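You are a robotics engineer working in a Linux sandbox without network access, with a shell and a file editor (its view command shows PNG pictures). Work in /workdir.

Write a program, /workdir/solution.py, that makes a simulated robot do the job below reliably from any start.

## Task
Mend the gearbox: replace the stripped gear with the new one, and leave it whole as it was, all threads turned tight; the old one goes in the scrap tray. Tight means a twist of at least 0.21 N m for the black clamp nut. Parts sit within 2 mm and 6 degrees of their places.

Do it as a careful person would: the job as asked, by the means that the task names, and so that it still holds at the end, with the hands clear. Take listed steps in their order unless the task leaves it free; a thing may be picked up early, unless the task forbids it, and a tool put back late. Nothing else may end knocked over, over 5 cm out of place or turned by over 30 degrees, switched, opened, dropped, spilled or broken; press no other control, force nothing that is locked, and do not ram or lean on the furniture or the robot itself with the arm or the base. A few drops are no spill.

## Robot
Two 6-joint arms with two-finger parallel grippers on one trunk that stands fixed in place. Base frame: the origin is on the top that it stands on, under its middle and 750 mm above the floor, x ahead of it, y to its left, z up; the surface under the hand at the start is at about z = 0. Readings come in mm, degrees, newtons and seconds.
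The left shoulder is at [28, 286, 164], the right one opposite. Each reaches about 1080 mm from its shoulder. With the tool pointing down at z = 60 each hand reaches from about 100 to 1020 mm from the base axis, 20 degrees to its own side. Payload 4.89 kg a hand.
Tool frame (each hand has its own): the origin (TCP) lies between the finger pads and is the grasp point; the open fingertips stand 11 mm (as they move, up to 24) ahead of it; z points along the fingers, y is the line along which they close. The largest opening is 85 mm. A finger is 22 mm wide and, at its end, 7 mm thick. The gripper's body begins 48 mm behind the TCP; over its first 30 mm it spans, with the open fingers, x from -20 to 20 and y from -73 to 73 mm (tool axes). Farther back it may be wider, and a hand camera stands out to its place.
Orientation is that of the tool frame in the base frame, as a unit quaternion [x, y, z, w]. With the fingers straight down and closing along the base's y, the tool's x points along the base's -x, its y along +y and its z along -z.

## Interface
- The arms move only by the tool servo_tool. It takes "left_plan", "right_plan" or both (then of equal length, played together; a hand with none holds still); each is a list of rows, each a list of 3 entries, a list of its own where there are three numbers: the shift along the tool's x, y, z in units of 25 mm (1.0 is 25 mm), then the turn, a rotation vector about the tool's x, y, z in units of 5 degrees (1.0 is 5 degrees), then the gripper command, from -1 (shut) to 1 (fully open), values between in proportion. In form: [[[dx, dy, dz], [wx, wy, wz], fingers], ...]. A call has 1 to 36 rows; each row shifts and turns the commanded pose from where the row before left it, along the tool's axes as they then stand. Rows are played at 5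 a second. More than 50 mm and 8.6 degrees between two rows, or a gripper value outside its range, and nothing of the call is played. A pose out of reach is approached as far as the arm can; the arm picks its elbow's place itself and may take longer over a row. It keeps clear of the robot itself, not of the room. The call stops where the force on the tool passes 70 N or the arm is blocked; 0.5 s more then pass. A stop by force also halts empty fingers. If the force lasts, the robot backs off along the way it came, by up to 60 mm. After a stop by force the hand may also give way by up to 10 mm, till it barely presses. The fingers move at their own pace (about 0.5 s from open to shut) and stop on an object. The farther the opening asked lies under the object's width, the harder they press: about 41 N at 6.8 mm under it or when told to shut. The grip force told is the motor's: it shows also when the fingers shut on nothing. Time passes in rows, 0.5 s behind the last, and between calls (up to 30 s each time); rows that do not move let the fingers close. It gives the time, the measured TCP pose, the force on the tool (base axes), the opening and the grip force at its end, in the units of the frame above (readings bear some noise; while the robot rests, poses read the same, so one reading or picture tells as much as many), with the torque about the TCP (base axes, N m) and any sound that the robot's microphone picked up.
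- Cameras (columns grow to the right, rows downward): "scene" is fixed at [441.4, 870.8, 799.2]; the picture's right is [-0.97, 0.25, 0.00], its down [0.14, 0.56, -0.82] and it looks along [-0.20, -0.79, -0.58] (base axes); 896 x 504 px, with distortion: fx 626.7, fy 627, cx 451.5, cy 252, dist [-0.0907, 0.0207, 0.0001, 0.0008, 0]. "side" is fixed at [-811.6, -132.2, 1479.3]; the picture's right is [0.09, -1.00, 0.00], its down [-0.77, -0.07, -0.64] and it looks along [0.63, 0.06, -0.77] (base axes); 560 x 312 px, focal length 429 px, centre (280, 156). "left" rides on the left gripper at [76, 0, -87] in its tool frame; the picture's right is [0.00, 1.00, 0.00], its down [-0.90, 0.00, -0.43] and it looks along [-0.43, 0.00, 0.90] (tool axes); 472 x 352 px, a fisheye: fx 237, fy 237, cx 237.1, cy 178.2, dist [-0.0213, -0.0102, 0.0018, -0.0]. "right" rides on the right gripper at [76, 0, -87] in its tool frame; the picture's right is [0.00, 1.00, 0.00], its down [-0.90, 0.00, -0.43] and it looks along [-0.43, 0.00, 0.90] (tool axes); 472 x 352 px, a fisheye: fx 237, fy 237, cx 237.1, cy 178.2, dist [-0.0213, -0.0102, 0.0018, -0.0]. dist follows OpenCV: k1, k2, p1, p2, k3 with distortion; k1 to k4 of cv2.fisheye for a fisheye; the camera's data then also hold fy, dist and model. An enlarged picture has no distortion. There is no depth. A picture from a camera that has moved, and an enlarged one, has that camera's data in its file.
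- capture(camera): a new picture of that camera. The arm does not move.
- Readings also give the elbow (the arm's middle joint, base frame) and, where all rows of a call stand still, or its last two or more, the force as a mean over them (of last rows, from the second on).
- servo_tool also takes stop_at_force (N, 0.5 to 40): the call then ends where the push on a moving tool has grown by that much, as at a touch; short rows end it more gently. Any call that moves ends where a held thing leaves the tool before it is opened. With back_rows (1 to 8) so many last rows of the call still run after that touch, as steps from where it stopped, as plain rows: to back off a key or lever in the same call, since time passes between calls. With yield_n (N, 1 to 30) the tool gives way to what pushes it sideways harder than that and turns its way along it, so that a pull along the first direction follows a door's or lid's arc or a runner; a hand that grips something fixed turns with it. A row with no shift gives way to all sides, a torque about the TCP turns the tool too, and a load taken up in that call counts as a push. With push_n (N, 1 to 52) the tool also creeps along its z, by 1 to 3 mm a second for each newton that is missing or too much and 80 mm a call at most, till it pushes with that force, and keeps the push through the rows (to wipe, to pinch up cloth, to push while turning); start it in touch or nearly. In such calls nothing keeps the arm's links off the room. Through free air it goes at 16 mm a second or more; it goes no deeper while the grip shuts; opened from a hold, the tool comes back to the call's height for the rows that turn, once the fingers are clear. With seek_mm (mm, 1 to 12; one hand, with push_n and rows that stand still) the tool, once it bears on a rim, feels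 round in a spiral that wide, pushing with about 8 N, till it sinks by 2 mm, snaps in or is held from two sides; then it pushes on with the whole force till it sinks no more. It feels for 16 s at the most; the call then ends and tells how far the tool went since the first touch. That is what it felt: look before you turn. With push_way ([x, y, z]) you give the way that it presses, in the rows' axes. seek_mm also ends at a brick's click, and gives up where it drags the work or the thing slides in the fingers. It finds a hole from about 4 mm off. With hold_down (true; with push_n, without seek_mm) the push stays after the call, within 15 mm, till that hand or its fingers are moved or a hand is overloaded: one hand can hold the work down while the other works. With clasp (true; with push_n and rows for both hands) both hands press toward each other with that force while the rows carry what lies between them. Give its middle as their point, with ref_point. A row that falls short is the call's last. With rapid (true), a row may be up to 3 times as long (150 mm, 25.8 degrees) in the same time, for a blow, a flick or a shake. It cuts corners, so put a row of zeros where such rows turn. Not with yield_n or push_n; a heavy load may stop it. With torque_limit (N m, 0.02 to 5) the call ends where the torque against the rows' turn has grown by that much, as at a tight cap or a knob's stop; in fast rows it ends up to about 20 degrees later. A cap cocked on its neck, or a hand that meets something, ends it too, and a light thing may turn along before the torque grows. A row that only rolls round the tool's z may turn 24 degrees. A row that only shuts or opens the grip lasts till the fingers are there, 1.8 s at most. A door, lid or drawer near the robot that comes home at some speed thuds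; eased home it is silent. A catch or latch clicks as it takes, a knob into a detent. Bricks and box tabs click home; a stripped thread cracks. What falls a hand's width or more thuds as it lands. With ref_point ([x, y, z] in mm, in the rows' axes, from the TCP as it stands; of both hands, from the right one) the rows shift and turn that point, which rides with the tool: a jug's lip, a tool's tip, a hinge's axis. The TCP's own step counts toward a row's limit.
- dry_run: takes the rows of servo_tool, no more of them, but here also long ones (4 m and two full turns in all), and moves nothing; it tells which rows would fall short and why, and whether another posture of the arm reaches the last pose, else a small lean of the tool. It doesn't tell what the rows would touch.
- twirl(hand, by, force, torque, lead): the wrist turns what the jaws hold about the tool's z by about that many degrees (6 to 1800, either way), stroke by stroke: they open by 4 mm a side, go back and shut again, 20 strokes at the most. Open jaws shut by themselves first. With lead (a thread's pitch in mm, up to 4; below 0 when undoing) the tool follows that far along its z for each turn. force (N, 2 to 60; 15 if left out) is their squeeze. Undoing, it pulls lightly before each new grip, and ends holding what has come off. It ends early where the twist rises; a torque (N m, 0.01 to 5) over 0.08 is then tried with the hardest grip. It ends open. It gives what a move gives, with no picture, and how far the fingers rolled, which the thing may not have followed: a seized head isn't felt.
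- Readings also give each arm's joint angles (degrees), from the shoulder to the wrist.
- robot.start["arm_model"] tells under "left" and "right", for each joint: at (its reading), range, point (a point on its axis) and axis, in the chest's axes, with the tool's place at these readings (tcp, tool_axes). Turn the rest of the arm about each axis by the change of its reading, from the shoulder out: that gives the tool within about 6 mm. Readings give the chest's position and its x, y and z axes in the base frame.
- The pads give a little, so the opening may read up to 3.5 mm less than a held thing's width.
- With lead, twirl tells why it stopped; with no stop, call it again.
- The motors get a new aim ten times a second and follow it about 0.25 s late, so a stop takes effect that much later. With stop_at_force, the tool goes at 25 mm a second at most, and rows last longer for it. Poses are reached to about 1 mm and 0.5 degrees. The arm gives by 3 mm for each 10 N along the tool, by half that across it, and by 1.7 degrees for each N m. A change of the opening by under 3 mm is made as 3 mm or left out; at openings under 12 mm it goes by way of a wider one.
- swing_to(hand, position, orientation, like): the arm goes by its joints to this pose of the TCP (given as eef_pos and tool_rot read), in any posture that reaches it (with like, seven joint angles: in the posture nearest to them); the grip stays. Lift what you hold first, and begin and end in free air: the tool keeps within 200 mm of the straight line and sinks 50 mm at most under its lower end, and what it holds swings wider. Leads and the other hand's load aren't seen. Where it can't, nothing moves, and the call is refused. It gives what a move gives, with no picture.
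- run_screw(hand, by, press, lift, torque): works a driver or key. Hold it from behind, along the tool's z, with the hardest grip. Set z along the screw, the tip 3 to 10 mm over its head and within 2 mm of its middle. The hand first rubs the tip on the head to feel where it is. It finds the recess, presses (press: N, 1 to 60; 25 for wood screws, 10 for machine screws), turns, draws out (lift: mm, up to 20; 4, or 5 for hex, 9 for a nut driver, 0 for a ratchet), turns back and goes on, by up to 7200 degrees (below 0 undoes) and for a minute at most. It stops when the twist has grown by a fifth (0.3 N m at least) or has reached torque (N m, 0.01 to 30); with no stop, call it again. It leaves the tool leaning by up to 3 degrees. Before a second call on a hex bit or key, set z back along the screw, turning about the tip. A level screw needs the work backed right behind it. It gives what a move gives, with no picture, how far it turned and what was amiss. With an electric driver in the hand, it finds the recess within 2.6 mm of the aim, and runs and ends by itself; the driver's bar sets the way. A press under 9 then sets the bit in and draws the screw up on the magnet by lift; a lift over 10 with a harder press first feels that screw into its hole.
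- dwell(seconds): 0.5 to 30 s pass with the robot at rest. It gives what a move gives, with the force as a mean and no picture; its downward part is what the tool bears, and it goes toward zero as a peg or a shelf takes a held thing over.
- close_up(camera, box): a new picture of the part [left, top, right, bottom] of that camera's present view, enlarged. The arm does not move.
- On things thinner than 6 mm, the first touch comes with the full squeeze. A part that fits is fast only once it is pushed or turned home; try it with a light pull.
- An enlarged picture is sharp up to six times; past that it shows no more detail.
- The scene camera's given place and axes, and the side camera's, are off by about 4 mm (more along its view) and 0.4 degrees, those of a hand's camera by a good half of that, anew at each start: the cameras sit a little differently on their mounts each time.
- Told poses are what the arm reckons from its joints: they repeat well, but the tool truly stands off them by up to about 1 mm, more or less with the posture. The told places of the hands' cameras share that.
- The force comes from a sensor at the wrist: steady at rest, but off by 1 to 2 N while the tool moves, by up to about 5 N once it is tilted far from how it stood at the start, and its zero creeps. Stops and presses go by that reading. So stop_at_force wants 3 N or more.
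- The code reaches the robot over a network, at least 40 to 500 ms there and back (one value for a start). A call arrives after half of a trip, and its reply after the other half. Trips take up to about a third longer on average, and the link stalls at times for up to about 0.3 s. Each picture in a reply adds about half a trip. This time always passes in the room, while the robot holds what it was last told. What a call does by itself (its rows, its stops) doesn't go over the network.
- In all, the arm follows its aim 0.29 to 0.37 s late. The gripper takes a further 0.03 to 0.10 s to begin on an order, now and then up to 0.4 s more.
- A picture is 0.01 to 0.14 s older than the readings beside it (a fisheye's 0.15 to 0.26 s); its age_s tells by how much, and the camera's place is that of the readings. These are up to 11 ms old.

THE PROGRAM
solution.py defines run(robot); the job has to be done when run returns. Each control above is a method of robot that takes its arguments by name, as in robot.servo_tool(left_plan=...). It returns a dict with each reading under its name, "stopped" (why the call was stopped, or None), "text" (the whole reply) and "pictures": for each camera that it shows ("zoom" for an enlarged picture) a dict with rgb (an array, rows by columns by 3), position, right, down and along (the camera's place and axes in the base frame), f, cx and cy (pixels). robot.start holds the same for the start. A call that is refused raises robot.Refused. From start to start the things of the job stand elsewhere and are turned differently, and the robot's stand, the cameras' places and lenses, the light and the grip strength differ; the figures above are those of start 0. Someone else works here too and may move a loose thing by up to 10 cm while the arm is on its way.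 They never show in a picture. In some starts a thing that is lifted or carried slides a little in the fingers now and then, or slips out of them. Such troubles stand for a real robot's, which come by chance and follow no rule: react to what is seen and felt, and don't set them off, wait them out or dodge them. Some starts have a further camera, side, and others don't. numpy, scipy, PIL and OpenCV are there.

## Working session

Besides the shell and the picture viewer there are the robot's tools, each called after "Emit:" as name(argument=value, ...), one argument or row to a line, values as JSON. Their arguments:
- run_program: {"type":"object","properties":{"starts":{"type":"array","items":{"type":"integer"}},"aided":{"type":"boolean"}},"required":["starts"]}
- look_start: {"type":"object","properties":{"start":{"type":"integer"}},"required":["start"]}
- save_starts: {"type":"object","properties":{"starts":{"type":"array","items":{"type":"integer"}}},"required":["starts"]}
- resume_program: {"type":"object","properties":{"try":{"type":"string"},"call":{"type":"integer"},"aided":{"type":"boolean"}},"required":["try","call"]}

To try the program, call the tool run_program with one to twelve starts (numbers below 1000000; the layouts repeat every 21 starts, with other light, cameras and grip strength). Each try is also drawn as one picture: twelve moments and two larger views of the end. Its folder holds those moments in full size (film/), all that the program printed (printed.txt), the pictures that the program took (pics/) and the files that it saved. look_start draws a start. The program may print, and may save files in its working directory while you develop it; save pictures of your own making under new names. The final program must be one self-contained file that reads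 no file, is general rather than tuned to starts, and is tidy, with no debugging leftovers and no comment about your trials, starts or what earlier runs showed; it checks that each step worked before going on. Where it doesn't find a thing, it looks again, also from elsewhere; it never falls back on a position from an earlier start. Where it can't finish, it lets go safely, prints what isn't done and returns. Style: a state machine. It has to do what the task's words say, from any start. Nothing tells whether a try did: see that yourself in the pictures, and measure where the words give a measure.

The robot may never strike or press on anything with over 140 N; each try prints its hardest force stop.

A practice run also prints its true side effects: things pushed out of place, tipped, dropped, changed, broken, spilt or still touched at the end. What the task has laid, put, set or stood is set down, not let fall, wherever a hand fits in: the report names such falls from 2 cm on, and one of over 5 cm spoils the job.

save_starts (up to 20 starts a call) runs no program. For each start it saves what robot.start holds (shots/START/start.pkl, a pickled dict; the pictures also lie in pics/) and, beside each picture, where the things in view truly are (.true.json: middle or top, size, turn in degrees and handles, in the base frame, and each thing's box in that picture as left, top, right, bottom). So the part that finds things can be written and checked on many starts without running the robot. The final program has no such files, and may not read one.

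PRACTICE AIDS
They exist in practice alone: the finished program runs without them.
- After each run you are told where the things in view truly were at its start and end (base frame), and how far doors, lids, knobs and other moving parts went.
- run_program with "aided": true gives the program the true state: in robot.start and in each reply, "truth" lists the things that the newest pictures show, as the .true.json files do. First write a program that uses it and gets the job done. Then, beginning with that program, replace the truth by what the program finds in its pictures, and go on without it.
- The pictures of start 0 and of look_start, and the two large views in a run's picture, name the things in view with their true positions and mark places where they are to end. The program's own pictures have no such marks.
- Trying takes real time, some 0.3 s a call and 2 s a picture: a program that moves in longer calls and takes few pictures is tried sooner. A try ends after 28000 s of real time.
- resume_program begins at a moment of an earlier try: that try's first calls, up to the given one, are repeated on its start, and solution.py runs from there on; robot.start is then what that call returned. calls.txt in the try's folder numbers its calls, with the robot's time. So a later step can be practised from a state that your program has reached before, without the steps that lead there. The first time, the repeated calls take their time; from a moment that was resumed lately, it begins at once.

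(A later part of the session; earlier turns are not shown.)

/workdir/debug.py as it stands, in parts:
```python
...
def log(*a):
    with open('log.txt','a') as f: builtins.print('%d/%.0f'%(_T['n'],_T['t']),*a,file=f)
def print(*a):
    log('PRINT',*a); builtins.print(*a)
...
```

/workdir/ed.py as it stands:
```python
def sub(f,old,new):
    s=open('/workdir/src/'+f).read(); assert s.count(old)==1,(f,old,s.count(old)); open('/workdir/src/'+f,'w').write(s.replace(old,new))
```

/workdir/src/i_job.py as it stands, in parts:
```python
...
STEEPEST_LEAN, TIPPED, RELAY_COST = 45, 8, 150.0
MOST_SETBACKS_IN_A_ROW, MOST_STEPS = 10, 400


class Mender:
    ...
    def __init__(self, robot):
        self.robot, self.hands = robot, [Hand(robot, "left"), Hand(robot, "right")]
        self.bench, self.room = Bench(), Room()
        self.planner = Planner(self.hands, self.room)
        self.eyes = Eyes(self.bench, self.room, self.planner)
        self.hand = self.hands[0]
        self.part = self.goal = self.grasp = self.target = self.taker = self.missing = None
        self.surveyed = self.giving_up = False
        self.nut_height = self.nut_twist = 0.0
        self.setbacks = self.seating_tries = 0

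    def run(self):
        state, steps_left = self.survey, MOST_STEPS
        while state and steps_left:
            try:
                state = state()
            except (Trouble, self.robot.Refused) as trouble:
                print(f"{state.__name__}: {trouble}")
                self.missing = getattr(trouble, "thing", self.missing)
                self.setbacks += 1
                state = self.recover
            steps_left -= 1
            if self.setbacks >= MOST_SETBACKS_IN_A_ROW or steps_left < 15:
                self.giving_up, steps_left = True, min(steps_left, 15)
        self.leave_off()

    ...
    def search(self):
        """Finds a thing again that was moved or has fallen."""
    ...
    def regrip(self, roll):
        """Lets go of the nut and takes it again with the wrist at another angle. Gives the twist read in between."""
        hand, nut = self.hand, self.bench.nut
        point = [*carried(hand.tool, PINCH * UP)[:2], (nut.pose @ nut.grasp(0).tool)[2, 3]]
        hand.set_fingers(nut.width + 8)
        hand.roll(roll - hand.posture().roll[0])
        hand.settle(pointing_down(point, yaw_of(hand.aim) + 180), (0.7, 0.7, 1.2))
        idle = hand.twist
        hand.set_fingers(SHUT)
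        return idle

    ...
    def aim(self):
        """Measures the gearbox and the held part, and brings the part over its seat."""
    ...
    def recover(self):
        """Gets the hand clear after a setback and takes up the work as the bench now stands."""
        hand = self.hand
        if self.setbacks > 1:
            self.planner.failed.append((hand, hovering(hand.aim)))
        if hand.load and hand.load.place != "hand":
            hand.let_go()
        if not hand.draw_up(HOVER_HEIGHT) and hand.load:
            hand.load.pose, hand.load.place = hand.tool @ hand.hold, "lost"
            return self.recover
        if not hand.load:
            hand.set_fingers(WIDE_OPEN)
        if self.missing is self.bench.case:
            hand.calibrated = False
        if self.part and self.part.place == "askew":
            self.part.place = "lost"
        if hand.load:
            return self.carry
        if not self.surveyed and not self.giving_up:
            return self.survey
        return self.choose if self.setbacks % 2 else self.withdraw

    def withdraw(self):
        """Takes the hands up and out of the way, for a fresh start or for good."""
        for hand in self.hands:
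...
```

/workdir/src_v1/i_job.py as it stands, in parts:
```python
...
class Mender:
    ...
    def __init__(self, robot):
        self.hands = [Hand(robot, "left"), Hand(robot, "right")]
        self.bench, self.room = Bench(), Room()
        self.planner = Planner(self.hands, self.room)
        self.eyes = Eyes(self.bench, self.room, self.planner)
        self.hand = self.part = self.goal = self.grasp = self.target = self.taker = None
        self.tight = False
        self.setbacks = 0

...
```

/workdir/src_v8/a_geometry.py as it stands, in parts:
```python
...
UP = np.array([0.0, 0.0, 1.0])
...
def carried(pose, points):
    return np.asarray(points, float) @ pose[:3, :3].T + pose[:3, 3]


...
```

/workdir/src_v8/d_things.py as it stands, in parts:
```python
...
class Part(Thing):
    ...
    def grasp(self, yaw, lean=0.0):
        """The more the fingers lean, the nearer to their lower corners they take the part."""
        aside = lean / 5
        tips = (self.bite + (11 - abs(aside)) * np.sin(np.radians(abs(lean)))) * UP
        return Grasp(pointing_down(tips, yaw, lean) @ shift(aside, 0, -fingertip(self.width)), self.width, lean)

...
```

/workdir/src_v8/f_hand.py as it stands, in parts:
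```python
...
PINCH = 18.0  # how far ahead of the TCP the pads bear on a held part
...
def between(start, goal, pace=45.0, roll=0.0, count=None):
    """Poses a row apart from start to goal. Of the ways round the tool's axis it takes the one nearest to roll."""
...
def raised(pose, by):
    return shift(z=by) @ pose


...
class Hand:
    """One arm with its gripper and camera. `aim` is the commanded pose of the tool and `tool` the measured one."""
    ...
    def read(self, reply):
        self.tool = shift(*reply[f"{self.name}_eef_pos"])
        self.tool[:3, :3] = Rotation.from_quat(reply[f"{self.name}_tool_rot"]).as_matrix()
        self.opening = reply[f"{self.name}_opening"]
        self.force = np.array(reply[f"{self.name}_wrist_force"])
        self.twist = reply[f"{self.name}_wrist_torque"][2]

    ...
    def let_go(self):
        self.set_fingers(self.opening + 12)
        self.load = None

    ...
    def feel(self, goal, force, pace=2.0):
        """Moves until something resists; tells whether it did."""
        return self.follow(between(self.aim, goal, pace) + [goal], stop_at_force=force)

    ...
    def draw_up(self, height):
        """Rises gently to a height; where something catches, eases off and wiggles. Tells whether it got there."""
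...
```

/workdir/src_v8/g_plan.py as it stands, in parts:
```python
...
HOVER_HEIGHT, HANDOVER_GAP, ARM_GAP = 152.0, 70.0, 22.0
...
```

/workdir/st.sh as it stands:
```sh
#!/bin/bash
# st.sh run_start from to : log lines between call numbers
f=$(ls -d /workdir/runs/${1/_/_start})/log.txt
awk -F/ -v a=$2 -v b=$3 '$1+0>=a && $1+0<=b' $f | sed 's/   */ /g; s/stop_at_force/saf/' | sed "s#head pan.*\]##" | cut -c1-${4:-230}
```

```bash
cd /workdir && for r in 684 663; do echo == $r; awk '/STATE take output gear table/{p=1} p{print; n++} n>16{exit}' runs/039_start$r/log.txt | sed 's/   */ /g' | cut -c1-200; done; echo; awk '/STATE tighten/{p=1} p{print; n++} n>16{exit}' runs/039_start674/log.txt | sed 's/   */ /g' | cut -c1-200; python3 - <<'E'
import glob,re
for f in sorted(glob.glob('/workdir/runs/03[4569]_*/log.txt')):
    L=open(f).read().split('\n'); out=[];p=0;ff=0
    for l in L:
        if 'STATE' in l: p='tighten' in l; out+=['|']*p
        elif p:
            m=re.search(r' T(-?[\d.]+) op \S+ (\S+)',l)
            if m: out.append(m[1]); ff=m[2]
    print(f[14:26],ff,' '.join(out))
E
```

```text
== 684
179/349 STATE take output gear table right cpu49
179/349 plan right lean -15 w 24 (212.7 477.7 103.8) y-52.8 t165.0 taker None
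180/353 r 2 (212.1 479.1 132.3) q-58 F (0.1 0.1 -0.6) T0.02 op 36.4 0.1
181/354 r 3 (212.8 477.1 131.9) q-58 F (-0.1 -0.3 -0.7) T-0.01 op 36.4 0.1
182/356 r 3 (212.9 478.4 132.2) q-58 F (-0.4 -0.6 -1.1) T-0.01 op 36.4 0.1
183/358 r 3 (212.9 477.0 131.7) q-58 F (-0.4 -0.1 -1.5) T-0.01 op 36.4 0.1
184/359 r 3 (212.9 477.9 132.1) q-58 F (-0.3 -0.4 -0.9) T-0.01 op 36.4 0.0
184/359 settle (0.22 0.18 0.32) (0.09 0.20 -0.02)
185/362 r 7 {'stop_at_force': 6} (212.7 478.1 104.0) q-58 F (0.1 0.2 -0.5) T0.03 op 36.4 0.0
186/363 r 1 (212.3 477.8 104.2) q-58 F (-1.9 -1.2 -0.2) T0.02 op 23.6 36.6
186/363 STATE lift output gear table right cpu49
187/367 r 11 {'stop_at_force': 5} (213.3 477.9 152.5) q-58 F (-0.3 -0.4 -2.1) T-0.04 op 23.6 36.2
187/367 STATE set_down output gear table right cpu49
189/371 r 10 (272.3 178.0 152.7) q-74 F (-0.1 -0.3 -1.3) T0.00 op 23.6 36.6
190/371 loc v24 n375 share 0.57 (270.8 180.4 113.3) y96.4 t0.1 d (0.3 0.1 -0.2) -0.8
190/371 loc v24 n375 share 0.57 (270.7 180.4 113.2) y96.4 t0.1 d (0.2 0.1 -0.3) -0.8
190/371 loc v24 n375 share 0.57 (270.8 180.4 113.2) y96.4 t0.1 d (0.2 0.1 2.7) -0.8
== 663
182/292 STATE take output gear table right cpu51
182/292 plan right lean -15 w 24 (212.3 478.6 103.8) y-52.6 t165.0 taker None
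183/295 r 2 (212.1 479.5 133.1) q-58 F (0.0 0.8 0.7) T0.00 op 35.5 0.1
184/296 r 3 (211.8 479.0 132.3) q-58 F (-0.2 0.4 0.3) T-0.01 op 35.5 0.0
184/296 settle (-0.46 0.36 0.52) (0.32 -0.16 -0.09)
185/298 r 7 {'stop_at_force': 6} (211.8 479.3 104.0) q-58 F (0.0 0.9 1.1) T0.01 op 35.5 0.0
186/299 r 1 (212.0 479.4 104.0) q-58 F (1.4 1.8 1.4) T0.00 op 23.7 34.6
186/299 STATE lift output gear table right cpu51
187/302 r 11 {'stop_at_force': 5} (212.4 478.8 152.1) q-58 F (-0.3 0.5 -0.6) T-0.04 op 23.7 33.9
187/302 STATE set_down output gear table right cpu51
189/305 r 8 (251.3 177.6 152.3) q-72 F (-0.1 1.1 -0.1) T0.01 op 23.7 34.1
190/305 loc v24 n375 share 0.56 (248.8 180.0 112.8) y96.4 t0.4 d (-0.7 0.3 -0.6) -0.8
190/305 loc v24 n375 share 0.56 (248.8 180.0 112.7) y96.4 t0.3 d (-0.7 0.4 -0.6) -0.8
190/305 loc v24 n375 share 0.56 (248.8 180.0 112.7) y96.4 t0.3 d (-0.7 0.4 2.4) -0.8
190/305 loc v24 n375 share 0.23 (249.3 179.1 108.2) y96.6 t2.5 d (-0.2 -0.6 0.8) -0.6
190/305 loc v24 n375 share 0.17 (249.1 179.8 104.7) y96.2 t0.8 d (-0.4 0.1 0.3) -1.0
190/305 loc v24 n375 share 0.14 (247.8 183.2 101.7) y94.8 t1.0 d (-1.6 3.5 0.4) -2.4

295/583 STATE tighten clamp nut case right cpu93
296/585 r 1 (202.4 35.3 117.9) q29 F (0.5 0.1 0.3) T-0.01 op 38.3 0.1
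297/586 r 1 (202.4 35.3 117.9) q29 F (0.4 0.2 0.7) T0.00 op 38.3 0.0
298/587 r 3 (202.3 35.4 118.7) q31 F (0.4 0.3 0.2) T-0.03 op 38.3 0.0
298/587 settle (-0.06 0.01 0.23) (-0.02 0.11 -0.34)
299/588 r 1 (202.3 35.3 118.8) q31 F (0.6 1.1 0.4) T0.06 op 29.6 39.4
300/589 r 1 (202.3 35.3 118.7) q35 F (0.4 0.0 1.3) T0.18 op 29.6 39.9
301/590 r 1 (202.3 35.4 118.7) q38 F (0.2 1.1 0.4) T0.26 op 29.6 39.7
302/592 r 1 (202.3 35.4 118.7) q42 F (1.6 2.2 0.6) T0.34 op 29.6 40.2
303/593 r 1 (202.3 35.4 118.7) q46 F (1.0 0.4 0.2) T0.44 op 29.6 40.1
303/593 STATE release clamp nut case right cpu93
304/594 r 1 (202.3 35.4 118.6) q47 F (0.5 -0.1 0.3) T-0.01 op 41.5 0.1
305/595 r 3 (202.4 35.3 152.4) q47 F (0.3 0.1 0.3) T-0.02 op 41.5 0.2
306/597 r 1 (202.4 35.3 152.2) q47 F (0.3 0.0 0.3) T-0.01 op 84.7 0.2
307/597 loc v60 n693 share 0.48 (207.6 19.4 0.0) y-72.0 t0.0 d (-0.1 -0.7 0.0) 0.4
307/597 loc v60 n1518 share 0.70 (207.5 19.5 0.0) y-72.2 t0.0 d (-0.1 0.1 0.0) -0.2
307/597 loc v60 n96 share 0.80 (190.4 72.6 54.2) y-72.0 t0.0 d (-0.0 -0.2 0.0) -0.0
034_start462 37.2 | 0.02 0.01 0.01 0.20 0.26 0.28 0.30 0.31 0.38 0.37
034_start463 32.2 | 0.00 -0.01 -0.02 0.18 0.24 0.15 0.30 0.21 0.32 0.31
034_start464 34.5 | 0.00 0.00 0.01 0.17 0.22 0.28 0.29 0.22 0.28 0.32 0.44
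034_start465 34.0 | 0.04 0.01 0.03 0.03 0.21 0.26 0.27 0.31 0.40 0.28 0.41 0.46
034_start466 37.8 | 0.00 0.00 -0.01 -0.04 0.17 0.17 0.11 0.29 0.18 0.41 0.45
034_start467 42.3 | 0.00 -0.01 -0.01 -0.02 0.11 0.15 0.17 0.25 0.27 0.33 0.33
034_start468 45.2 | 0.03 0.01 -0.01 0.00 0.13 0.15 0.19 0.26 0.25 0.36 0.38
034_start469 44.4 | -0.01 -0.01 -0.02 0.01 0.27 0.18 0.26 0.32 0.44
034_start470 31.6 | -0.01 -0.01 -0.04 -0.02 -0.02 0.27 0.34 0.33
034_start472 38.6 | 0.01 0.02 0.01 0.01 0.22 0.24 0.25 0.37 0.36
034_start473 40.4 | 0.02 -0.01 -0.01 -0.06 0.23 0.31 0.34
034_start474 0 
035_start472 38.6 | 0.02 0.02 0.01 0.02 0.01 0.23 0.23 0.29 0.36 0.35
035_start474 31.9 | 0.01 0.01 0.01 0.16 0.17 0.18 0.26 0.27 0.32 0.37
035_start505 35.1 | -0.02 -0.02 -0.01 -0.02 0.11 0.18 0.22 0.24 0.26 0.24 0.29 0.32 0.41
035_start512 34.9 | 0.00 -0.02 -0.01 0.00 0.18 0.18 0.24 0.35 0.26 0.39 0.39
035_start514 44.8 | 0.00 0.02 0.01 0.18 0.23 0.21 0.24 0.25 0.36 0.37
035_start515 32.1 | 0.01 0.00 0.00 0.18 0.22 0.24 0.24 0.35 0.36
035_start516 0 
035_start517 45.4 | 0.01 0.00 0.00 0.08 0.23 0.29 0.31 0.33
035_start519 32.9 | -0.01 0.00 0.01 0.01 0.17 0.22 0.20 0.27 0.33 0.24 0.34 0.38
035_start521 33.0 | -0.01 -0.01 -0.01 0.00 0.01 0.18 0.18 0.27 0.33 0.34
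035_start524 35.3 | -0.01 0.00 0.01 0.01 0.33 0.31 0.23 0.29 0.37 0.39
035_start537 34.5 | 0.02 0.03 0.02 0.02 0.19 0.23 0.25 0.25 0.31 0.37 0.41
036_start516 40.8 | 0.01 0.00 0.01 -0.02 0.24 0.24 0.28 0.34 0.35
036_start525 43.6 | 0.00 0.00 -0.02 0.00 0.05 0.10 0.16 0.17 0.26 0.34 0.38
036_start535 33.2 | 0.04 0.04 0.00 0.07 0.33 0.36
036_start536 41.6 | 0.01 0.01 0.00 0.00 0.14 0.18 0.23 0.29 0.26 0.27 0.37 0.33
036_start538 44.8 | -0.02 -0.01 0.00 0.00 0.01 0.19 0.22 0.33 0.30 0.35 0.42
036_start542 38.7 | 0.00 0.00 -0.01 -0.01 0.18 0.19 0.23 0.19 0.25 0.31 0.37
036_start558 37.6 | -0.02 -0.01 0.01 0.15 0.17 0.22 0.29 0.29 0.31 0.41
036_start563 32.3 | -0.03 -0.03 -0.02 0.10 0.16 0.19 0.18 0.25 0.28 0.32
036_start579 39.0 | 0.02 0.02 0.01 0.01 0.17 0.19 0.25 0.29 0.37 0.40
036_start600 39.9 | 0.01 -0.01 0.01 0.15 0.22 0.28 0.30 0.36
036_start621 36.3 | -0.01 0.00 0.00 0.04 0.10 0.11 0.16 0.18 0.31 0.29 0.39 0.36
036_start642 38.1 | 0.04 0.03 0.04 0.00 0.20 0.28 0.28 0.30 0.35 0.37
039_start663 35.1 | -0.01 -0.01 -0.01 0.16 0.20 0.22 0.30 0.35
039_start672 35.7 | -0.01 -0.01 -0.01 -0.02 0.06 0.13 0.15 0.22 0.26 0.31 0.38
039_start674 40.1 | -0.01 0.00 -0.03 0.06 0.18 0.26 0.34 0.44
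039_start684 37.3 | 0.02 0.01 0.01 0.00 0.17 0.21 0.23 0.30 0.35 0.38
```

```bash
cd /workdir && grep -h -o -E "^[a-z_]+: the [a-z ]+ slipped" runs/0{26,29,30,32,33,34,35,36,37,38}_*/printed.txt | sort | uniq -c; grep -E "slipped" runs/0{26,29,30,32,33,34,35,36,37,38}_*/printed.txt | sed 's/runs.//; s/.printed.txt//' | awk -F'start' '{split($2,a,":"); print a[1]%21, $0}' | sort -n; tail -32 runs/038_start674/calls.txt | tr '\n' ';'
```

```text
      1 aim: the cover slipped
      1 aim: the output gear slipped
      7 lift: the cover slipped
      5 lift: the output gear slipped
      1 lift: the stripped gear slipped
      1 set_down: the cover slipped
      2 set_down: the output gear slipped
      2 set_down: the stripped gear slipped
      1 unscrew: the clamp nut slipped
1 035_start505:lift: the cover slipped out of the fingers
3 030_start318:aim: the cover slipped out of the fingers
3 030_start318:lift: the cover slipped out of the fingers
4 034_start466:lift: the output gear slipped out of the fingers
4 034_start466:lift: the stripped gear slipped out of the fingers
10 030_start325:lift: the cover slipped out of the fingers
10 036_start535:lift: the output gear slipped out of the fingers
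10 036_start535:set_down: the stripped gear slipped out of the fingers
11 034_start473:lift: the output gear slipped out of the fingers
12 034_start474:unscrew: the clamp nut slipped out of the fingers
12 036_start516:set_down: the stripped gear slipped out of the fingers
12 036_start621:lift: the cover slipped out of the fingers
12 036_start642:lift: the cover slipped out of the fingers
12 036_start642:lift: the cover slipped out of the fingers
12 037_start663:lift: the output gear slipped out of the fingers
12 038_start684:lift: the output gear slipped out of the fingers
12 038_start684:set_down: the output gear slipped out of the fingers
14 037_start665:aim: the output gear slipped out of the fingers
16 033_start457:lift: the cover slipped out of the fingers
16 033_start457:set_down: the cover slipped out of the fingers
18 026_start228:set_down: the output gear slipped out of the fingers
266 554.0 s servo_tool;267 557.8 s servo_tool;268 559.3 s servo_tool;269 560.5 s servo_tool;270 564.4 s servo_tool;271 565.6 s servo_tool;272 569.5 s servo_tool;273 570.8 s servo_tool;274 575.1 s servo_tool;275 576.4 s servo_tool;276 580.2 s servo_tool;277 581.7 s servo_tool;278 583.0 s servo_tool;279 588.8 s servo_tool;280 590.0 s servo_tool;281 591.5 s servo_tool;282 592.7 s servo_tool;283 593.8 s servo_tool;284 594.9 s servo_tool;285 596.0 s servo_tool;286 597.0 s servo_tool;287 598.0 s servo_tool;288 599.1 s servo_tool;289 600.1 s servo_tool;290 601.2 s servo_tool;291 602.2 s servo_tool;292 603.3 s servo_tool;293 604.6 s servo_tool;294 606.1 s servo_tool;295 607.5 s servo_tool;296 607.8 s close_up;297 609.3 s close_up;
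```

```bash
cd /workdir && python3 - <<'E'
import glob,re,numpy as np
for f in sorted(glob.glob('/workdir/runs/03[24569]_*/log.txt')):
    L=open(f).read().split('\n'); st=None; P={}
    for l in L:
        if 'STATE' in l: st=l.split()[2]
        elif st in('unscrew','run_down'):
            m=re.search(r' [lr] \d+ .*?\((\S+) (\S+) (\S+)\) q',l)
            if m: P.setdefault(st,[]).append([float(x) for x in m.groups()])
    d={k:(np.array(v[-1])-v[0])[:2].round(1).tolist()+[len(v)] for k,v in P.items()}
    if any(np.hypot(*v[:2])>2.5 for v in d.values()): print(f[14:26],int(f[23:26])%21,d)
E
./st.sh 039_672 40 100 150 | grep -v loc | head -70
```

```text
032_start435 15 {'unscrew': [-7.9, -2.8, 70], 'run_down': [-1.0, -1.0, 52]}
034_start474 12 {'unscrew': [14.0, 6.7, 295]}
036_start525 0 {'unscrew': [-0.8, -0.8, 60], 'run_down': [-2.7, -2.9, 61]}
039_start672 0 {'unscrew': [-2.0, -1.7, 75], 'run_down': [0.1, 0.3, 83]}
40/71 r 1 (137.6 6.3 151.5) q15 F (-0.1 -0.2 0.2) T0.02 op 85.1 0.1
42/77 r 4 (137.5 6.3 151.9) q-77 F (-0.3 0.1 0.0) T0.03 op 85.1 0.0
43/78 r 1 (137.5 6.3 151.9) q-77 F (-0.1 0.0 0.2) T0.03 op 85.1 0.0
43/78 calibrate right None (2.31 -2.40 6.41) (-0.26 0.06 0.11) err (-0.3 0.5 -7.0) y0 truetilt 0
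44/78 sight_case None (141.8 -7.6 0.0) y-71.8 t0.0 err (-0.2 0.4 -7.0) y0 truetilt 0
45/78 sight clamp nut None (136.9 7.6 80.0) y-71.8 t0.0 err (-0.1 0.6 0.0) y-0 truetilt 0
45/78 STATE take clamp nut table right cpu36
45/78 plan right lean 0 w 30 (136.9 7.6 118.5) y-41.8 t180.0 taker None
46/81 r 2 (136.7 8.1 137.2) q-77 F (-0.1 -0.2 0.4) T0.04 op 41.6 0.1
46/81 settle (-0.23 0.51 -0.28) (-0.08 -0.21 -0.21)
47/83 r 5 {'saf': 6} (136.7 8.0 118.4) q-77 F (0.2 -0.2 0.0) T0.04 op 41.6 0.0
48/84 r 1 (135.9 7.5 118.1) q-77 F (-2.1 -1.4 0.3) T0.03 op 29.7 35.7
48/84 STATE unscrew clamp nut table right cpu36
49/86 r 4 (135.9 5.9 118.6) q-167 F (-4.6 -7.2 2.6) T-0.01 op 29.7 35.8
50/87 r 5 {'saf': 3} (135.9 5.9 118.6) q-167 F (-2.2 -4.9 1.3) T0.03 op 29.7 35.9 stopped in row 3 (right hand): touch
51/88 r 1 (135.9 5.9 118.6) q-167 F (0.0 0.1 0.2) T0.01 op 38.4 0.0
52/91 r 8 (136.5 7.7 118.5) q15 F (0.2 0.3 0.4) T0.01 op 38.4 0.1
53/92 r 3 (135.7 6.4 118.4) q15 F (-0.5 0.0 0.1) T0.05 op 38.4 0.0
54/94 r 3 (136.0 5.9 118.2) q15 F (-0.4 0.1 0.0) T0.03 op 38.4 0.0
54/94 settle (0.20 0.21 -0.53) (-0.21 -0.09 -0.12)
55/95 r 1 (135.9 5.6 118.2) q15 F (-0.6 -0.4 0.4) T0.03 op 29.7 35.7
56/97 r 8 (137.2 7.3 118.7) q-167 F (4.8 4.6 -0.2) T0.00 op 29.7 35.9
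57/98 r 5 {'saf': 3} (136.3 6.8 118.7) q-167 F (0.8 0.9 0.2) T0.04 op 29.7 36.2 stopped in row 2 (right hand): touch
58/99 r 1 (135.6 6.4 118.7) q-167 F (-0.2 -0.1 0.3) T0.01 op 38.9 0.1
59/102 r 8 (135.9 5.9 118.4) q15 F (0.2 0.1 0.1) T0.00 op 38.9 0.0
60/103 r 3 (136.7 6.7 119.2) q15 F (-0.6 0.5 -0.4) T0.02 op 38.9 0.0
60/103 settle (0.36 -0.00 -0.03) (-0.00 0.00 -0.01)
61/104 r 1 (136.7 6.5 119.4) q15 F (0.2 -0.5 0.2) T0.02 op 29.9 35.8
62/106 r 8 (135.2 5.4 120.1) q-167 F (-4.2 -7.4 3.0) T-0.01 op 29.9 35.5
63/108 r 5 {'saf': 3} (135.2 5.4 120.1) q-168 F (-3.8 -1.8 0.6) T0.00 op 29.9 35.5 stopped in row 4 (right hand): touch
64/109 r 1 (135.2 5.4 120.0) q-168 F (-0.2 0.2 0.2) T0.03 op 38.9 0.0
65/112 r 8 (136.3 7.0 120.2) q16 F (-0.1 -0.1 0.2) T0.04 op 38.9 0.1
66/113 r 3 (135.0 5.4 119.9) q15 F (-0.4 -0.4 0.3) T0.01 op 38.9 0.0
66/113 settle (-0.10 0.13 0.16) (0.17 0.20 0.10)
67/114 r 1 (135.0 5.4 119.9) q15 F (-0.1 -0.3 0.4) T0.01 op 29.9 35.6
68/116 r 8 (136.2 6.3 120.6) q-167 F (3.8 2.4 0.4) T0.00 op 29.9 35.8
69/118 r 5 {'saf': 3} (136.1 6.2 120.6) q-168 F (4.8 2.7 0.3) T0.00 op 29.9 35.7 stopped in row 4 (right hand): touch
70/119 r 1 (136.1 6.2 120.5) q-168 F (-0.2 0.2 0.4) T0.01 op 38.0 0.0
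71/122 r 8 (135.0 5.8 120.7) q16 F (-0.5 0.2 0.0) T0.02 op 38.0 0.1
72/123 r 3 (136.4 6.5 120.7) q15 F (-0.1 -0.1 0.2) T0.04 op 38.0 0.1
72/123 settle (0.26 0.12 0.45) (0.26 -0.01 0.06)
73/124 r 1 (136.2 6.5 120.8) q15 F (-1.7 -0.2 0.6) T0.04 op 29.9 36.1
74/126 r 8 (135.5 5.3 121.3) q-167 F (-3.2 -2.4 1.1) T-0.02 op 29.9 35.8
75/128 r 5 {'saf': 3} (135.5 5.2 121.3) q-168 F (-0.4 -0.7 0.0) T0.00 op 29.9 35.5 stopped in row 3 (right hand): touch
76/129 r 1 (135.8 6.4 121.3) q-167 F (-0.3 -0.1 0.3) T0.03 op 38.0 0.1
77/131 r 8 (136.0 6.3 121.3) q15 F (-0.3 -0.3 0.1) T0.04 op 38.0 0.0
78/132 r 3 (135.2 4.9 121.3) q15 F (-0.1 -0.3 0.1) T0.04 op 38.0 0.1
78/132 settle (-0.17 -0.32 0.55) (0.01 0.26 0.14)
79/134 r 1 (135.0 4.9 121.4) q15 F (-1.3 -0.1 0.4) T0.02 op 29.9 36.0
80/136 r 8 (136.2 6.0 121.7) q-167 F (2.3 2.6 -0.1) T0.00 op 29.9 35.7
81/137 r 5 {'saf': 3} (136.0 6.1 121.7) q-167 F (-0.5 0.2 0.0) T0.04 op 29.9 35.8 stopped in row 4 (right hand): touch
82/138 r 1 (134.9 5.7 121.7) q-167 F (-0.1 0.3 -0.5) T0.04 op 38.9 0.0
83/141 r 8 (135.2 5.2 121.6) q15 F (-0.4 0.1 0.0) T0.04 op 38.9 0.1
84/142 r 3 (136.0 6.5 121.6) q15 F (0.0 0.3 0.0) T0.03 op 38.9 0.1
84/142 settle (-0.01 0.43 0.34) (0.00 0.00 0.01)
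85/143 r 1 (136.3 6.3 121.8) q15 F (1.0 -1.0 0.2) T0.01 op 29.7 35.8
86/146 r 8 (135.1 4.8 122.2) q-167 F (-4.1 -6.3 3.1) T-0.01 op 29.7 36.2
87/147 r 5 {'saf': 3} (135.0 4.8 122.2) q-167 F (-3.3 -1.4 0.4) T-0.01 op 29.7 36.4 stopped in row 4 (right hand): touch
88/148 r 1 (135.0 4.8 122.2) q-167 F (0.4 0.4 0.1) T0.01 op 38.4 0.1
89/151 r 8 (136.0 6.2 122.5) q15 F (-0.2 0.0 0.0) T0.01 op 38.4 0.1
90/152 r 3 (134.6 4.3 122.2) q15 F (0.0 0.0 0.3) T0.01 op 38.4 0.0
90/152 settle (-0.40 -0.42 0.44) (-0.00 0.00 -0.25)
91/153 r 1 (134.5 4.4 122.4) q15 F (-0.6 0.3 0.3) T0.03 op 29.7 36.5
92/156 r 8 (135.8 6.1 122.9) q-167 F (2.9 7.1 -0.3) T0.00 op 29.7 36.2
93/157 r 5 {'saf': 3} (135.6 5.7 122.8) q-167 F (0.9 0.3 -0.1) T0.05 op 29.7 35.9 stopped in row 3 (right hand): touch
94/158 r 1 (135.0 4.4 122.9) q-167 F (0.0 0.2 -0.1) T0.02 op 38.4 0.1
95/160 r 8 (135.0 4.3 122.7) q15 F (-0.2 -0.3 0.2) T0.02 op 38.4 0.1
96/162 r 3 (135.8 5.8 122.7) q15 F (-0.3 0.1 0.1) T0.02 op 38.4 0.1
96/162 settle (0.13 -0.01 0.43) (-0.01 -0.26 -0.07)
97/163 r 1 (135.8 5.8 122.9) q15 F (-0.6 -0.5 0.8) T0.01 op 29.7 35.5
```

```bash
cd /workdir && python3 - <<'E'
from ed import sub
sub('i_job.py','''        """Lets go of the nut and takes it again with the wrist at another angle. Gives the twist read in between."""
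        hand, nut = self.hand, self.bench.nut
        point = [*carried(hand.tool, PINCH * UP)[:2], (nut.pose @ nut.grasp(0).tool)[2, 3]]
''','''        """Lets go of the nut and takes it again with the wrist at another angle. Gives the twist read in between.

        Each new grip lies a little toward where the nut was first, so that the gearbox does not creep away.
        """
        hand, nut = self.hand, self.bench.nut
        point, pinch = (nut.pose @ nut.grasp(0).tool)[:3, 3], carried(hand.tool, PINCH * UP)[:2]
        point[:2] = np.clip(point[:2], pinch - 0.5, pinch + 0.5)
''')
sub('i_job.py','''        self.robot, self.hands = robot, [Hand(robot, "left"), Hand(robot, "right")]
''','''        self.hands = [Hand(robot, "left"), Hand(robot, "right")]
        self.mishaps = (Trouble, robot.Refused, *MISREADINGS)
''')
sub('i_job.py','''            except (Trouble, self.robot.Refused) as trouble:''','''            except self.mishaps as trouble:''')
sub('i_job.py','''MOST_SETBACKS_IN_A_ROW, MOST_STEPS = 10, 400
''','''MOST_SETBACKS_IN_A_ROW, MOST_STEPS = 10, 400
MISREADINGS = (ValueError, IndexError, cv2.error)  # raised where a picture or a search yields nothing to reckon with
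''')
sub('i_job.py','''            if hand.load:
                hand.feel(raised(hand.aim, -hand.aim[2, 3]), 4, 5)
                hand.let_go()
                hand.draw_up(HOVER_HEIGHT)
''','''            try:
                if hand.load:
                    hand.feel(raised(hand.aim, -hand.aim[2, 3]), 4, 5)
                    hand.let_go()
                    hand.draw_up(HOVER_HEIGHT)
            except self.mishaps as trouble:
                print(f"leave_off: {trouble}")
''')
E
grep -n "self.robot" src/i_job.py debug.py mock.py; awk 'length>120' src/*.py; ./build.sh; OMP_NUM_THREADS=1 timeout 300 python3 mock.py 0 | cut -c1-200
```

```text
2214 solution.py
0 OK t486 n236 cpu53 -190.0 45 29 154 33 15 cla:r>(270,80) cov:l>(250,-160) out:l>(290,-20) str:l15>s new:r>c out:l>c cov:l>c cla:r>c H123
```

Emit:
run_program(
  starts=[693,699,708,714,720,729,705,726,702,704],
  aided=true,
)

```text
start 693: the program ran to its end; ended at 719 s after 397 calls; force stops 0; side effects: none; picture: runs/040_start693/film.png
truly, at the start (base frame, mm): gearbox case middle [142.0, -8.0, 45.0], turned -72.0 degrees; brass pinion middle [125.0, 45.0, 59.0], turned -72.0 degrees; new gear middle [238.0, 250.0, 14.0], turned -83.0 degrees; orange output gear middle [152.0, -38.0, 82.0], turned -72.0 degrees; clear gearbox cover middle [142.0, -8.0, 84.0], turned -72.0 degrees; black clamp nut middle [137.0, 7.0, 93.0], turned -72.0 degrees; stripped gear middle [137.0, 7.0, 64.0], turned -72.0 degrees; gears scrap top [212.0, -373.0, 4.0], turned -73.0 degrees; gearbox leaflet middle [468.0, -90.0, 133.0], turned -99.0 degrees
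truly, at the end (base frame, mm): gearbox case middle [141.0, -9.0, 45.0], turned -71.0 degrees; brass pinion middle [124.0, 44.0, 59.0], turned -71.0 degrees; new gear middle [136.0, 6.0, 64.0], turned -71.0 degrees; orange output gear middle [152.0, -40.0, 82.0], turned -71.0 degrees; clear gearbox cover middle [142.0, -10.0, 84.0], turned -72.0 degrees; black clamp nut middle [136.0, 6.0, 93.0], turned -41.0 degrees; stripped gear middle [190.0, -354.0, 14.0], turned -13.0 degrees; gears scrap top [212.0, -373.0, 4.0], turned -73.0 degrees
The gearbox is mended; its nut was turned to 0.31 N m.

start 699: the program ran to its end; ended at 665 s after 374 calls; force stops 0; side effects: none; picture: runs/040_start699/film.png
truly, at the start (base frame, mm): gearbox case middle [153.0, 11.0, 45.0], turned -59.0 degrees; brass pinion middle [124.0, 59.0, 59.0], turned -59.0 degrees; new gear middle [241.0, 251.0, 14.0], turned -94.0 degrees; orange output gear middle [170.0, -16.0, 82.0], turned -59.0 degrees; clear gearbox cover middle [153.0, 11.0, 84.0], turned -59.0 degrees; black clamp nut middle [145.0, 25.0, 93.0], turned -59.0 degrees; stripped gear middle [145.0, 25.0, 64.0], turned -59.0 degrees; gears scrap top [216.0, -292.0, 4.0], turned -70.0 degrees; gearbox leaflet middle [452.0, -87.0, 133.0], turned -88.0 degrees; scrap tray middle [216.0, -292.0, 26.0], turned -70.0 degrees
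truly, at the end (base frame, mm): gearbox case middle [153.0, 10.0, 45.0], turned -58.0 degrees; brass pinion middle [123.0, 58.0, 59.0], turned -58.0 degrees; new gear middle [144.0, 24.0, 64.0], turned -58.0 degrees; orange output gear middle [169.0, -17.0, 82.0], turned -58.0 degrees; clear gearbox cover middle [152.0, 10.0, 84.0], turned -58.0 degrees; black clamp nut middle [144.0, 24.0, 93.0], turned -59.0 degrees; stripped gear middle [215.0, -292.0, 14.0], turned -11.0 degrees; gears scrap top [216.0, -292.0, 4.0], turned -70.0 degrees
The gearbox is mended; its nut was turned to 0.33 N m.

start 708: the program ran to its end; ended at 757 s after 379 calls; force stops 0; side effects: none; picture: runs/040_start708/film.png
truly, at the start (base frame, mm): gearbox case middle [153.0, -49.0, 45.0], turned -60.0 degrees; brass pinion middle [124.0, -1.0, 59.0], turned -60.0 degrees; new gear middle [201.0, 214.0, 14.0], turned -76.0 degrees; orange output gear middle [169.0, -77.0, 82.0], turned -60.0 degrees; clear gearbox cover middle [153.0, -49.0, 84.0], turned -60.0 degrees; black clamp nut middle [145.0, -36.0, 93.0], turned -60.0 degrees; stripped gear middle [145.0, -36.0, 64.0], turned -60.0 degrees; gears scrap top [236.0, -285.0, 4.0], turned -69.0 degrees; gearbox leaflet middle [414.0, 90.0, 133.0], turned -91.0 degrees; green plug middle [376.0, -547.0, 11.0], turned -180.0 degrees; green plug middle [332.0, -547.0, 11.0], turned 180.0 degrees; red plug middle [294.0, -548.0, 10.0], turned 180.0 degrees
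truly, at the end (base frame, mm): gearbox case middle [151.0, -50.0, 45.0], turned -59.0 degrees; brass pinion middle [123.0, -2.0, 59.0], turned -59.0 degrees; new gear middle [144.0, -36.0, 64.0], turned 31.0 degrees; orange output gear middle [168.0, -78.0, 82.0], turned 31.0 degrees; clear gearbox cover middle [151.0, -50.0, 84.0], turned -59.0 degrees; black clamp nut middle [143.0, -37.0, 93.0], turned 37.0 degrees; stripped gear middle [235.0, -288.0, 14.0], turned -9.0 degrees; gears scrap top [236.0, -285.0, 4.0], turned -69.0 degrees
take: the output gear is not where it was expected
The gearbox is mended; its nut was turned to 0.43 N m.

start 714: the program ran to its end; ended at 630 s after 379 calls; force stops 0; side effects: none; picture: runs/040_start714/film.png
truly, at the start (base frame, mm): gearbox case middle [142.0, -8.0, 45.0], turned -72.0 degrees; brass pinion middle [125.0, 45.0, 59.0], turned -72.0 degrees; new gear middle [238.0, 250.0, 14.0], turned -83.0 degrees; orange output gear middle [152.0, -38.0, 82.0], turned -72.0 degrees; clear gearbox cover middle [142.0, -8.0, 84.0], turned -72.0 degrees; black clamp nut middle [137.0, 7.0, 93.0], turned -72.0 degrees; stripped gear middle [137.0, 7.0, 64.0], turned -72.0 degrees; gears scrap top [212.0, -373.0, 4.0], turned -73.0 degrees; gearbox leaflet middle [468.0, -90.0, 133.0], turned -99.0 degrees; spares tray middle [242.0, 251.0, 21.0], turned -83.0 degrees
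truly, at the end (base frame, mm): gearbox case middle [140.0, -9.0, 45.0], turned -71.0 degrees; brass pinion middle [122.0, 44.0, 59.0], turned -71.0 degrees; new gear middle [135.0, 6.0, 64.0], turned -71.0 degrees; orange output gear middle [151.0, -39.0, 82.0], turned -71.0 degrees; clear gearbox cover middle [141.0, -10.0, 84.0], turned -71.0 degrees; black clamp nut middle [135.0, 6.0, 93.0], turned -14.0 degrees; stripped gear middle [216.0, -350.0, 14.0], turned -73.0 degrees; gears scrap top [212.0, -373.0, 4.0], turned -73.0 degrees
The gearbox is mended; its nut was turned to 0.31 N m.

start 720: the program ran to its end; ended at 683 s after 395 calls; force stops 0; side effects: none; picture: runs/040_start720/film.png
truly, at the start (base frame, mm): gearbox case middle [153.0, 11.0, 45.0], turned -59.0 degrees; brass pinion middle [124.0, 59.0, 59.0], turned -59.0 degrees; new gear middle [241.0, 251.0, 14.0], turned -94.0 degrees; orange output gear middle [170.0, -16.0, 82.0], turned -59.0 degrees; clear gearbox cover middle [153.0, 11.0, 84.0], turned -59.0 degrees; black clamp nut middle [145.0, 25.0, 93.0], turned -59.0 degrees; stripped gear middle [145.0, 25.0, 64.0], turned -59.0 degrees; gears scrap top [216.0, -292.0, 4.0], turned -70.0 degrees; gearbox leaflet middle [452.0, -87.0, 133.0], turned -88.0 degrees
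truly, at the end (base frame, mm): gearbox case middle [152.0, 10.0, 45.0], turned -58.0 degrees; brass pinion middle [122.0, 58.0, 59.0], turned -58.0 degrees; new gear middle [143.0, 24.0, 64.0], turned -58.0 degrees; orange output gear middle [169.0, -17.0, 82.0], turned 32.0 degrees; clear gearbox cover middle [152.0, 10.0, 84.0], turned -58.0 degrees; black clamp nut middle [143.0, 24.0, 93.0], turned -41.0 degrees; stripped gear middle [213.0, -313.0, 14.0], turned -130.0 degrees; gears scrap top [216.0, -292.0, 4.0], turned -70.0 degrees
take: the new gear is not where it was expected
The gearbox is mended; its nut was turned to 0.46 N m.

start 729: the program ran to its end; ended at 663 s after 370 calls; force stops 0; side effects: none; picture: runs/040_start729/film.png
truly, at the start (base frame, mm): gearbox case middle [153.0, -49.0, 45.0], turned -60.0 degrees; brass pinion middle [124.0, -1.0, 59.0], turned -60.0 degrees; new gear middle [201.0, 214.0, 14.0], turned -76.0 degrees; orange output gear middle [169.0, -77.0, 82.0], turned -60.0 degrees; clear gearbox cover middle [153.0, -49.0, 84.0], turned -60.0 degrees; black clamp nut middle [145.0, -36.0, 93.0], turned -60.0 degrees; stripped gear middle [145.0, -36.0, 64.0], turned -60.0 degrees; gears scrap top [236.0, -285.0, 4.0], turned -69.0 degrees; gearbox leaflet middle [414.0, 90.0, 133.0], turned -91.0 degrees; green plug middle [376.0, -546.0, 11.0], turned -180.0 degrees; green plug middle [332.0, -546.0, 11.0], turned 180.0 degrees; green lead middle [354.0, -648.0, 7.0]; red plug middle [294.0, -548.0, 10.0], turned -180.0 degrees
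truly, at the end (base frame, mm): gearbox case middle [152.0, -51.0, 45.0], turned -59.0 degrees; brass pinion middle [123.0, -3.0, 59.0], turned -59.0 degrees; new gear middle [144.0, -37.0, 64.0], turned 31.0 degrees; orange output gear middle [168.0, -78.0, 82.0], turned 31.0 degrees; clear gearbox cover middle [152.0, -51.0, 84.0], turned -59.0 degrees; black clamp nut middle [144.0, -37.0, 93.0], turned -108.0 degrees; stripped gear middle [232.0, -286.0, 14.0], turned -68.0 degrees; gears scrap top [236.0, -285.0, 4.0], turned -69.0 degrees
take: the output gear is not where it was expected
The gearbox is mended; its nut was turned to 0.35 N m.

start 705: the program ran to its end; ended at 715 s after 448 calls; force stops 0; side effects: none; picture: runs/040_start705/film.png
truly, at the start (base frame, mm): gearbox case middle [214.0, 450.0, 45.0], turned 97.0 degrees; brass pinion middle [221.0, 395.0, 59.0], turned 97.0 degrees; new gear middle [93.0, 162.0, 14.0], turned 84.0 degrees; orange output gear middle [210.0, 482.0, 82.0], turned 97.0 degrees; clear gearbox cover middle [214.0, 450.0, 84.0], turned 97.0 degrees; black clamp nut middle [216.0, 435.0, 93.0], turned 97.0 degrees; stripped gear middle [216.0, 435.0, 64.0], turned 97.0 degrees; gears scrap top [88.0, 740.0, 4.0], turned 112.0 degrees
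truly, at the end (base frame, mm): gearbox case middle [213.0, 449.0, 45.0], turned 97.0 degrees; brass pinion middle [220.0, 394.0, 59.0], turned 97.0 degrees; new gear middle [215.0, 434.0, 64.0], turned 7.0 degrees; orange output gear middle [210.0, 481.0, 82.0], turned 97.0 degrees; clear gearbox cover middle [214.0, 450.0, 84.0], turned 97.0 degrees; black clamp nut middle [215.0, 434.0, 93.0], turned 36.0 degrees; stripped gear middle [107.0, 729.0, 14.0], turned -128.0 degrees; gears scrap top [88.0, 740.0, 4.0], turned 112.0 degrees
The gearbox is mended; its nut was turned to 0.34 N m.

start 726: the program ran to its end; ended at 808 s after 439 calls; force stops 0; side effects: none; picture: runs/040_start726/film.png
truly, at the start (base frame, mm): gearbox case middle [214.0, 450.0, 45.0], turned 97.0 degrees; brass pinion middle [221.0, 395.0, 59.0], turned 97.0 degrees; new gear middle [93.0, 162.0, 14.0], turned 84.0 degrees; orange output gear middle [210.0, 482.0, 82.0], turned 97.0 degrees; clear gearbox cover middle [214.0, 450.0, 84.0], turned 97.0 degrees; black clamp nut middle [216.0, 435.0, 93.0], turned 97.0 degrees; stripped gear middle [216.0, 435.0, 64.0], turned 97.0 degrees; gears scrap top [88.0, 740.0, 4.0], turned 112.0 degrees
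truly, at the end (base frame, mm): gearbox case middle [213.0, 448.0, 45.0], turned 97.0 degrees; brass pinion middle [220.0, 393.0, 59.0], turned 96.0 degrees; new gear middle [215.0, 432.0, 64.0], turned 8.0 degrees; orange output gear middle [209.0, 480.0, 82.0], turned 97.0 degrees; clear gearbox cover middle [213.0, 449.0, 84.0], turned 97.0 degrees; black clamp nut middle [215.0, 432.0, 93.0], turned 152.0 degrees; stripped gear middle [109.0, 726.0, 14.0], turned -68.0 degrees; gears scrap top [88.0, 740.0, 4.0], turned 112.0 degrees
The gearbox is mended; its nut was turned to 0.31 N m.

start 702: the program ran to its end; ended at 752 s after 373 calls; force stops 0; side effects: none; picture: runs/040_start702/film.png
truly, at the start (base frame, mm): gearbox case middle [138.0, -3.0, 45.0], turned -90.0 degrees; brass pinion middle [138.0, 53.0, 59.0], turned -90.0 degrees; new gear middle [205.0, 193.0, 14.0], turned -80.0 degrees; orange output gear middle [138.0, -35.0, 82.0], turned -90.0 degrees; clear gearbox cover middle [138.0, -3.0, 84.0], turned -90.0 degrees; black clamp nut middle [138.0, 13.0, 93.0], turned -90.0 degrees; stripped gear middle [138.0, 13.0, 64.0], turned -90.0 degrees; gears scrap top [230.0, -293.0, 4.0], turned -77.0 degrees; gearbox leaflet middle [484.0, -30.0, 133.0], turned -71.0 degrees; green plug middle [376.0, -547.0, 11.0], turned -180.0 degrees; green plug middle [332.0, -547.0, 11.0], turned 180.0 degrees; scrap tray middle [230.0, -293.0, 26.0], turned -77.0 degrees; red plug middle [294.0, -548.0, 10.0], turned 180.0 degrees; red plug middle [250.0, -548.0, 10.0], turned -180.0 degrees
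truly, at the end (base frame, mm): gearbox case middle [136.0, -4.0, 45.0], turned -89.0 degrees; brass pinion middle [136.0, 52.0, 59.0], turned -89.0 degrees; new gear middle [136.0, 12.0, 64.0], turned -89.0 degrees; orange output gear middle [137.0, -36.0, 82.0], turned -89.0 degrees; clear gearbox cover middle [136.0, -5.0, 84.0], turned -89.0 degrees; black clamp nut middle [136.0, 12.0, 93.0], turned 3.0 degrees; stripped gear middle [230.0, -294.0, 14.0], turned -77.0 degrees; gears scrap top [230.0, -293.0, 4.0], turned -77.0 degrees
The gearbox is mended; its nut was turned to 0.31 N m.

start 704: the program ran to its end; ended at 894 s after 457 calls; force stops 0; side effects: none; picture: runs/040_start704/film.png
truly, at the start (base frame, mm): gearbox case middle [119.0, -156.0, 45.0], turned -19.0 degrees; brass pinion middle [66.0, -138.0, 59.0], turned -19.0 degrees; new gear middle [201.0, 186.0, 14.0], turned -99.0 degrees; orange output gear middle [149.0, -167.0, 82.0], turned -19.0 degrees; clear gearbox cover middle [119.0, -156.0, 84.0], turned -19.0 degrees; black clamp nut middle [104.0, -151.0, 93.0], turned -19.0 degrees; stripped gear middle [104.0, -151.0, 64.0], turned -19.0 degrees; gears scrap top [198.0, -381.0, 4.0], turned -94.0 degrees; gearbox leaflet middle [427.0, -112.0, 133.0], turned -86.0 degrees; green plug middle [376.0, -596.0, 11.0], turned -180.0 degrees; green plug middle [332.0, -596.0, 11.0], turned 180.0 degrees; red plug middle [294.0, -598.0, 10.0], turned -180.0 degrees; red plug middle [250.0, -598.0, 10.0], turned -180.0 degrees; blue plug middle [212.0, -598.0, 9.0], turned -180.0 degrees; green lead middle [354.0, -698.0, 7.0]; red lead middle [272.0, -699.0, 7.0]
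truly, at the end (base frame, mm): gearbox case middle [118.0, -153.0, 45.0], turned -20.0 degrees; brass pinion middle [66.0, -135.0, 59.0], turned -20.0 degrees; new gear middle [103.0, -148.0, 64.0], turned -110.0 degrees; orange output gear middle [149.0, -164.0, 82.0], turned 71.0 degrees; clear gearbox cover middle [119.0, -154.0, 84.0], turned -20.0 degrees; black clamp nut middle [103.0, -148.0, 93.0], turned 3.0 degrees; stripped gear middle [186.0, -380.0, 14.0], turned 26.0 degrees; gears scrap top [198.0, -381.0, 4.0], turned -94.0 degrees
aim: the left hand reaches no place for the new gear
The gearbox is mended; its nut was turned to 0.35 N m.
```

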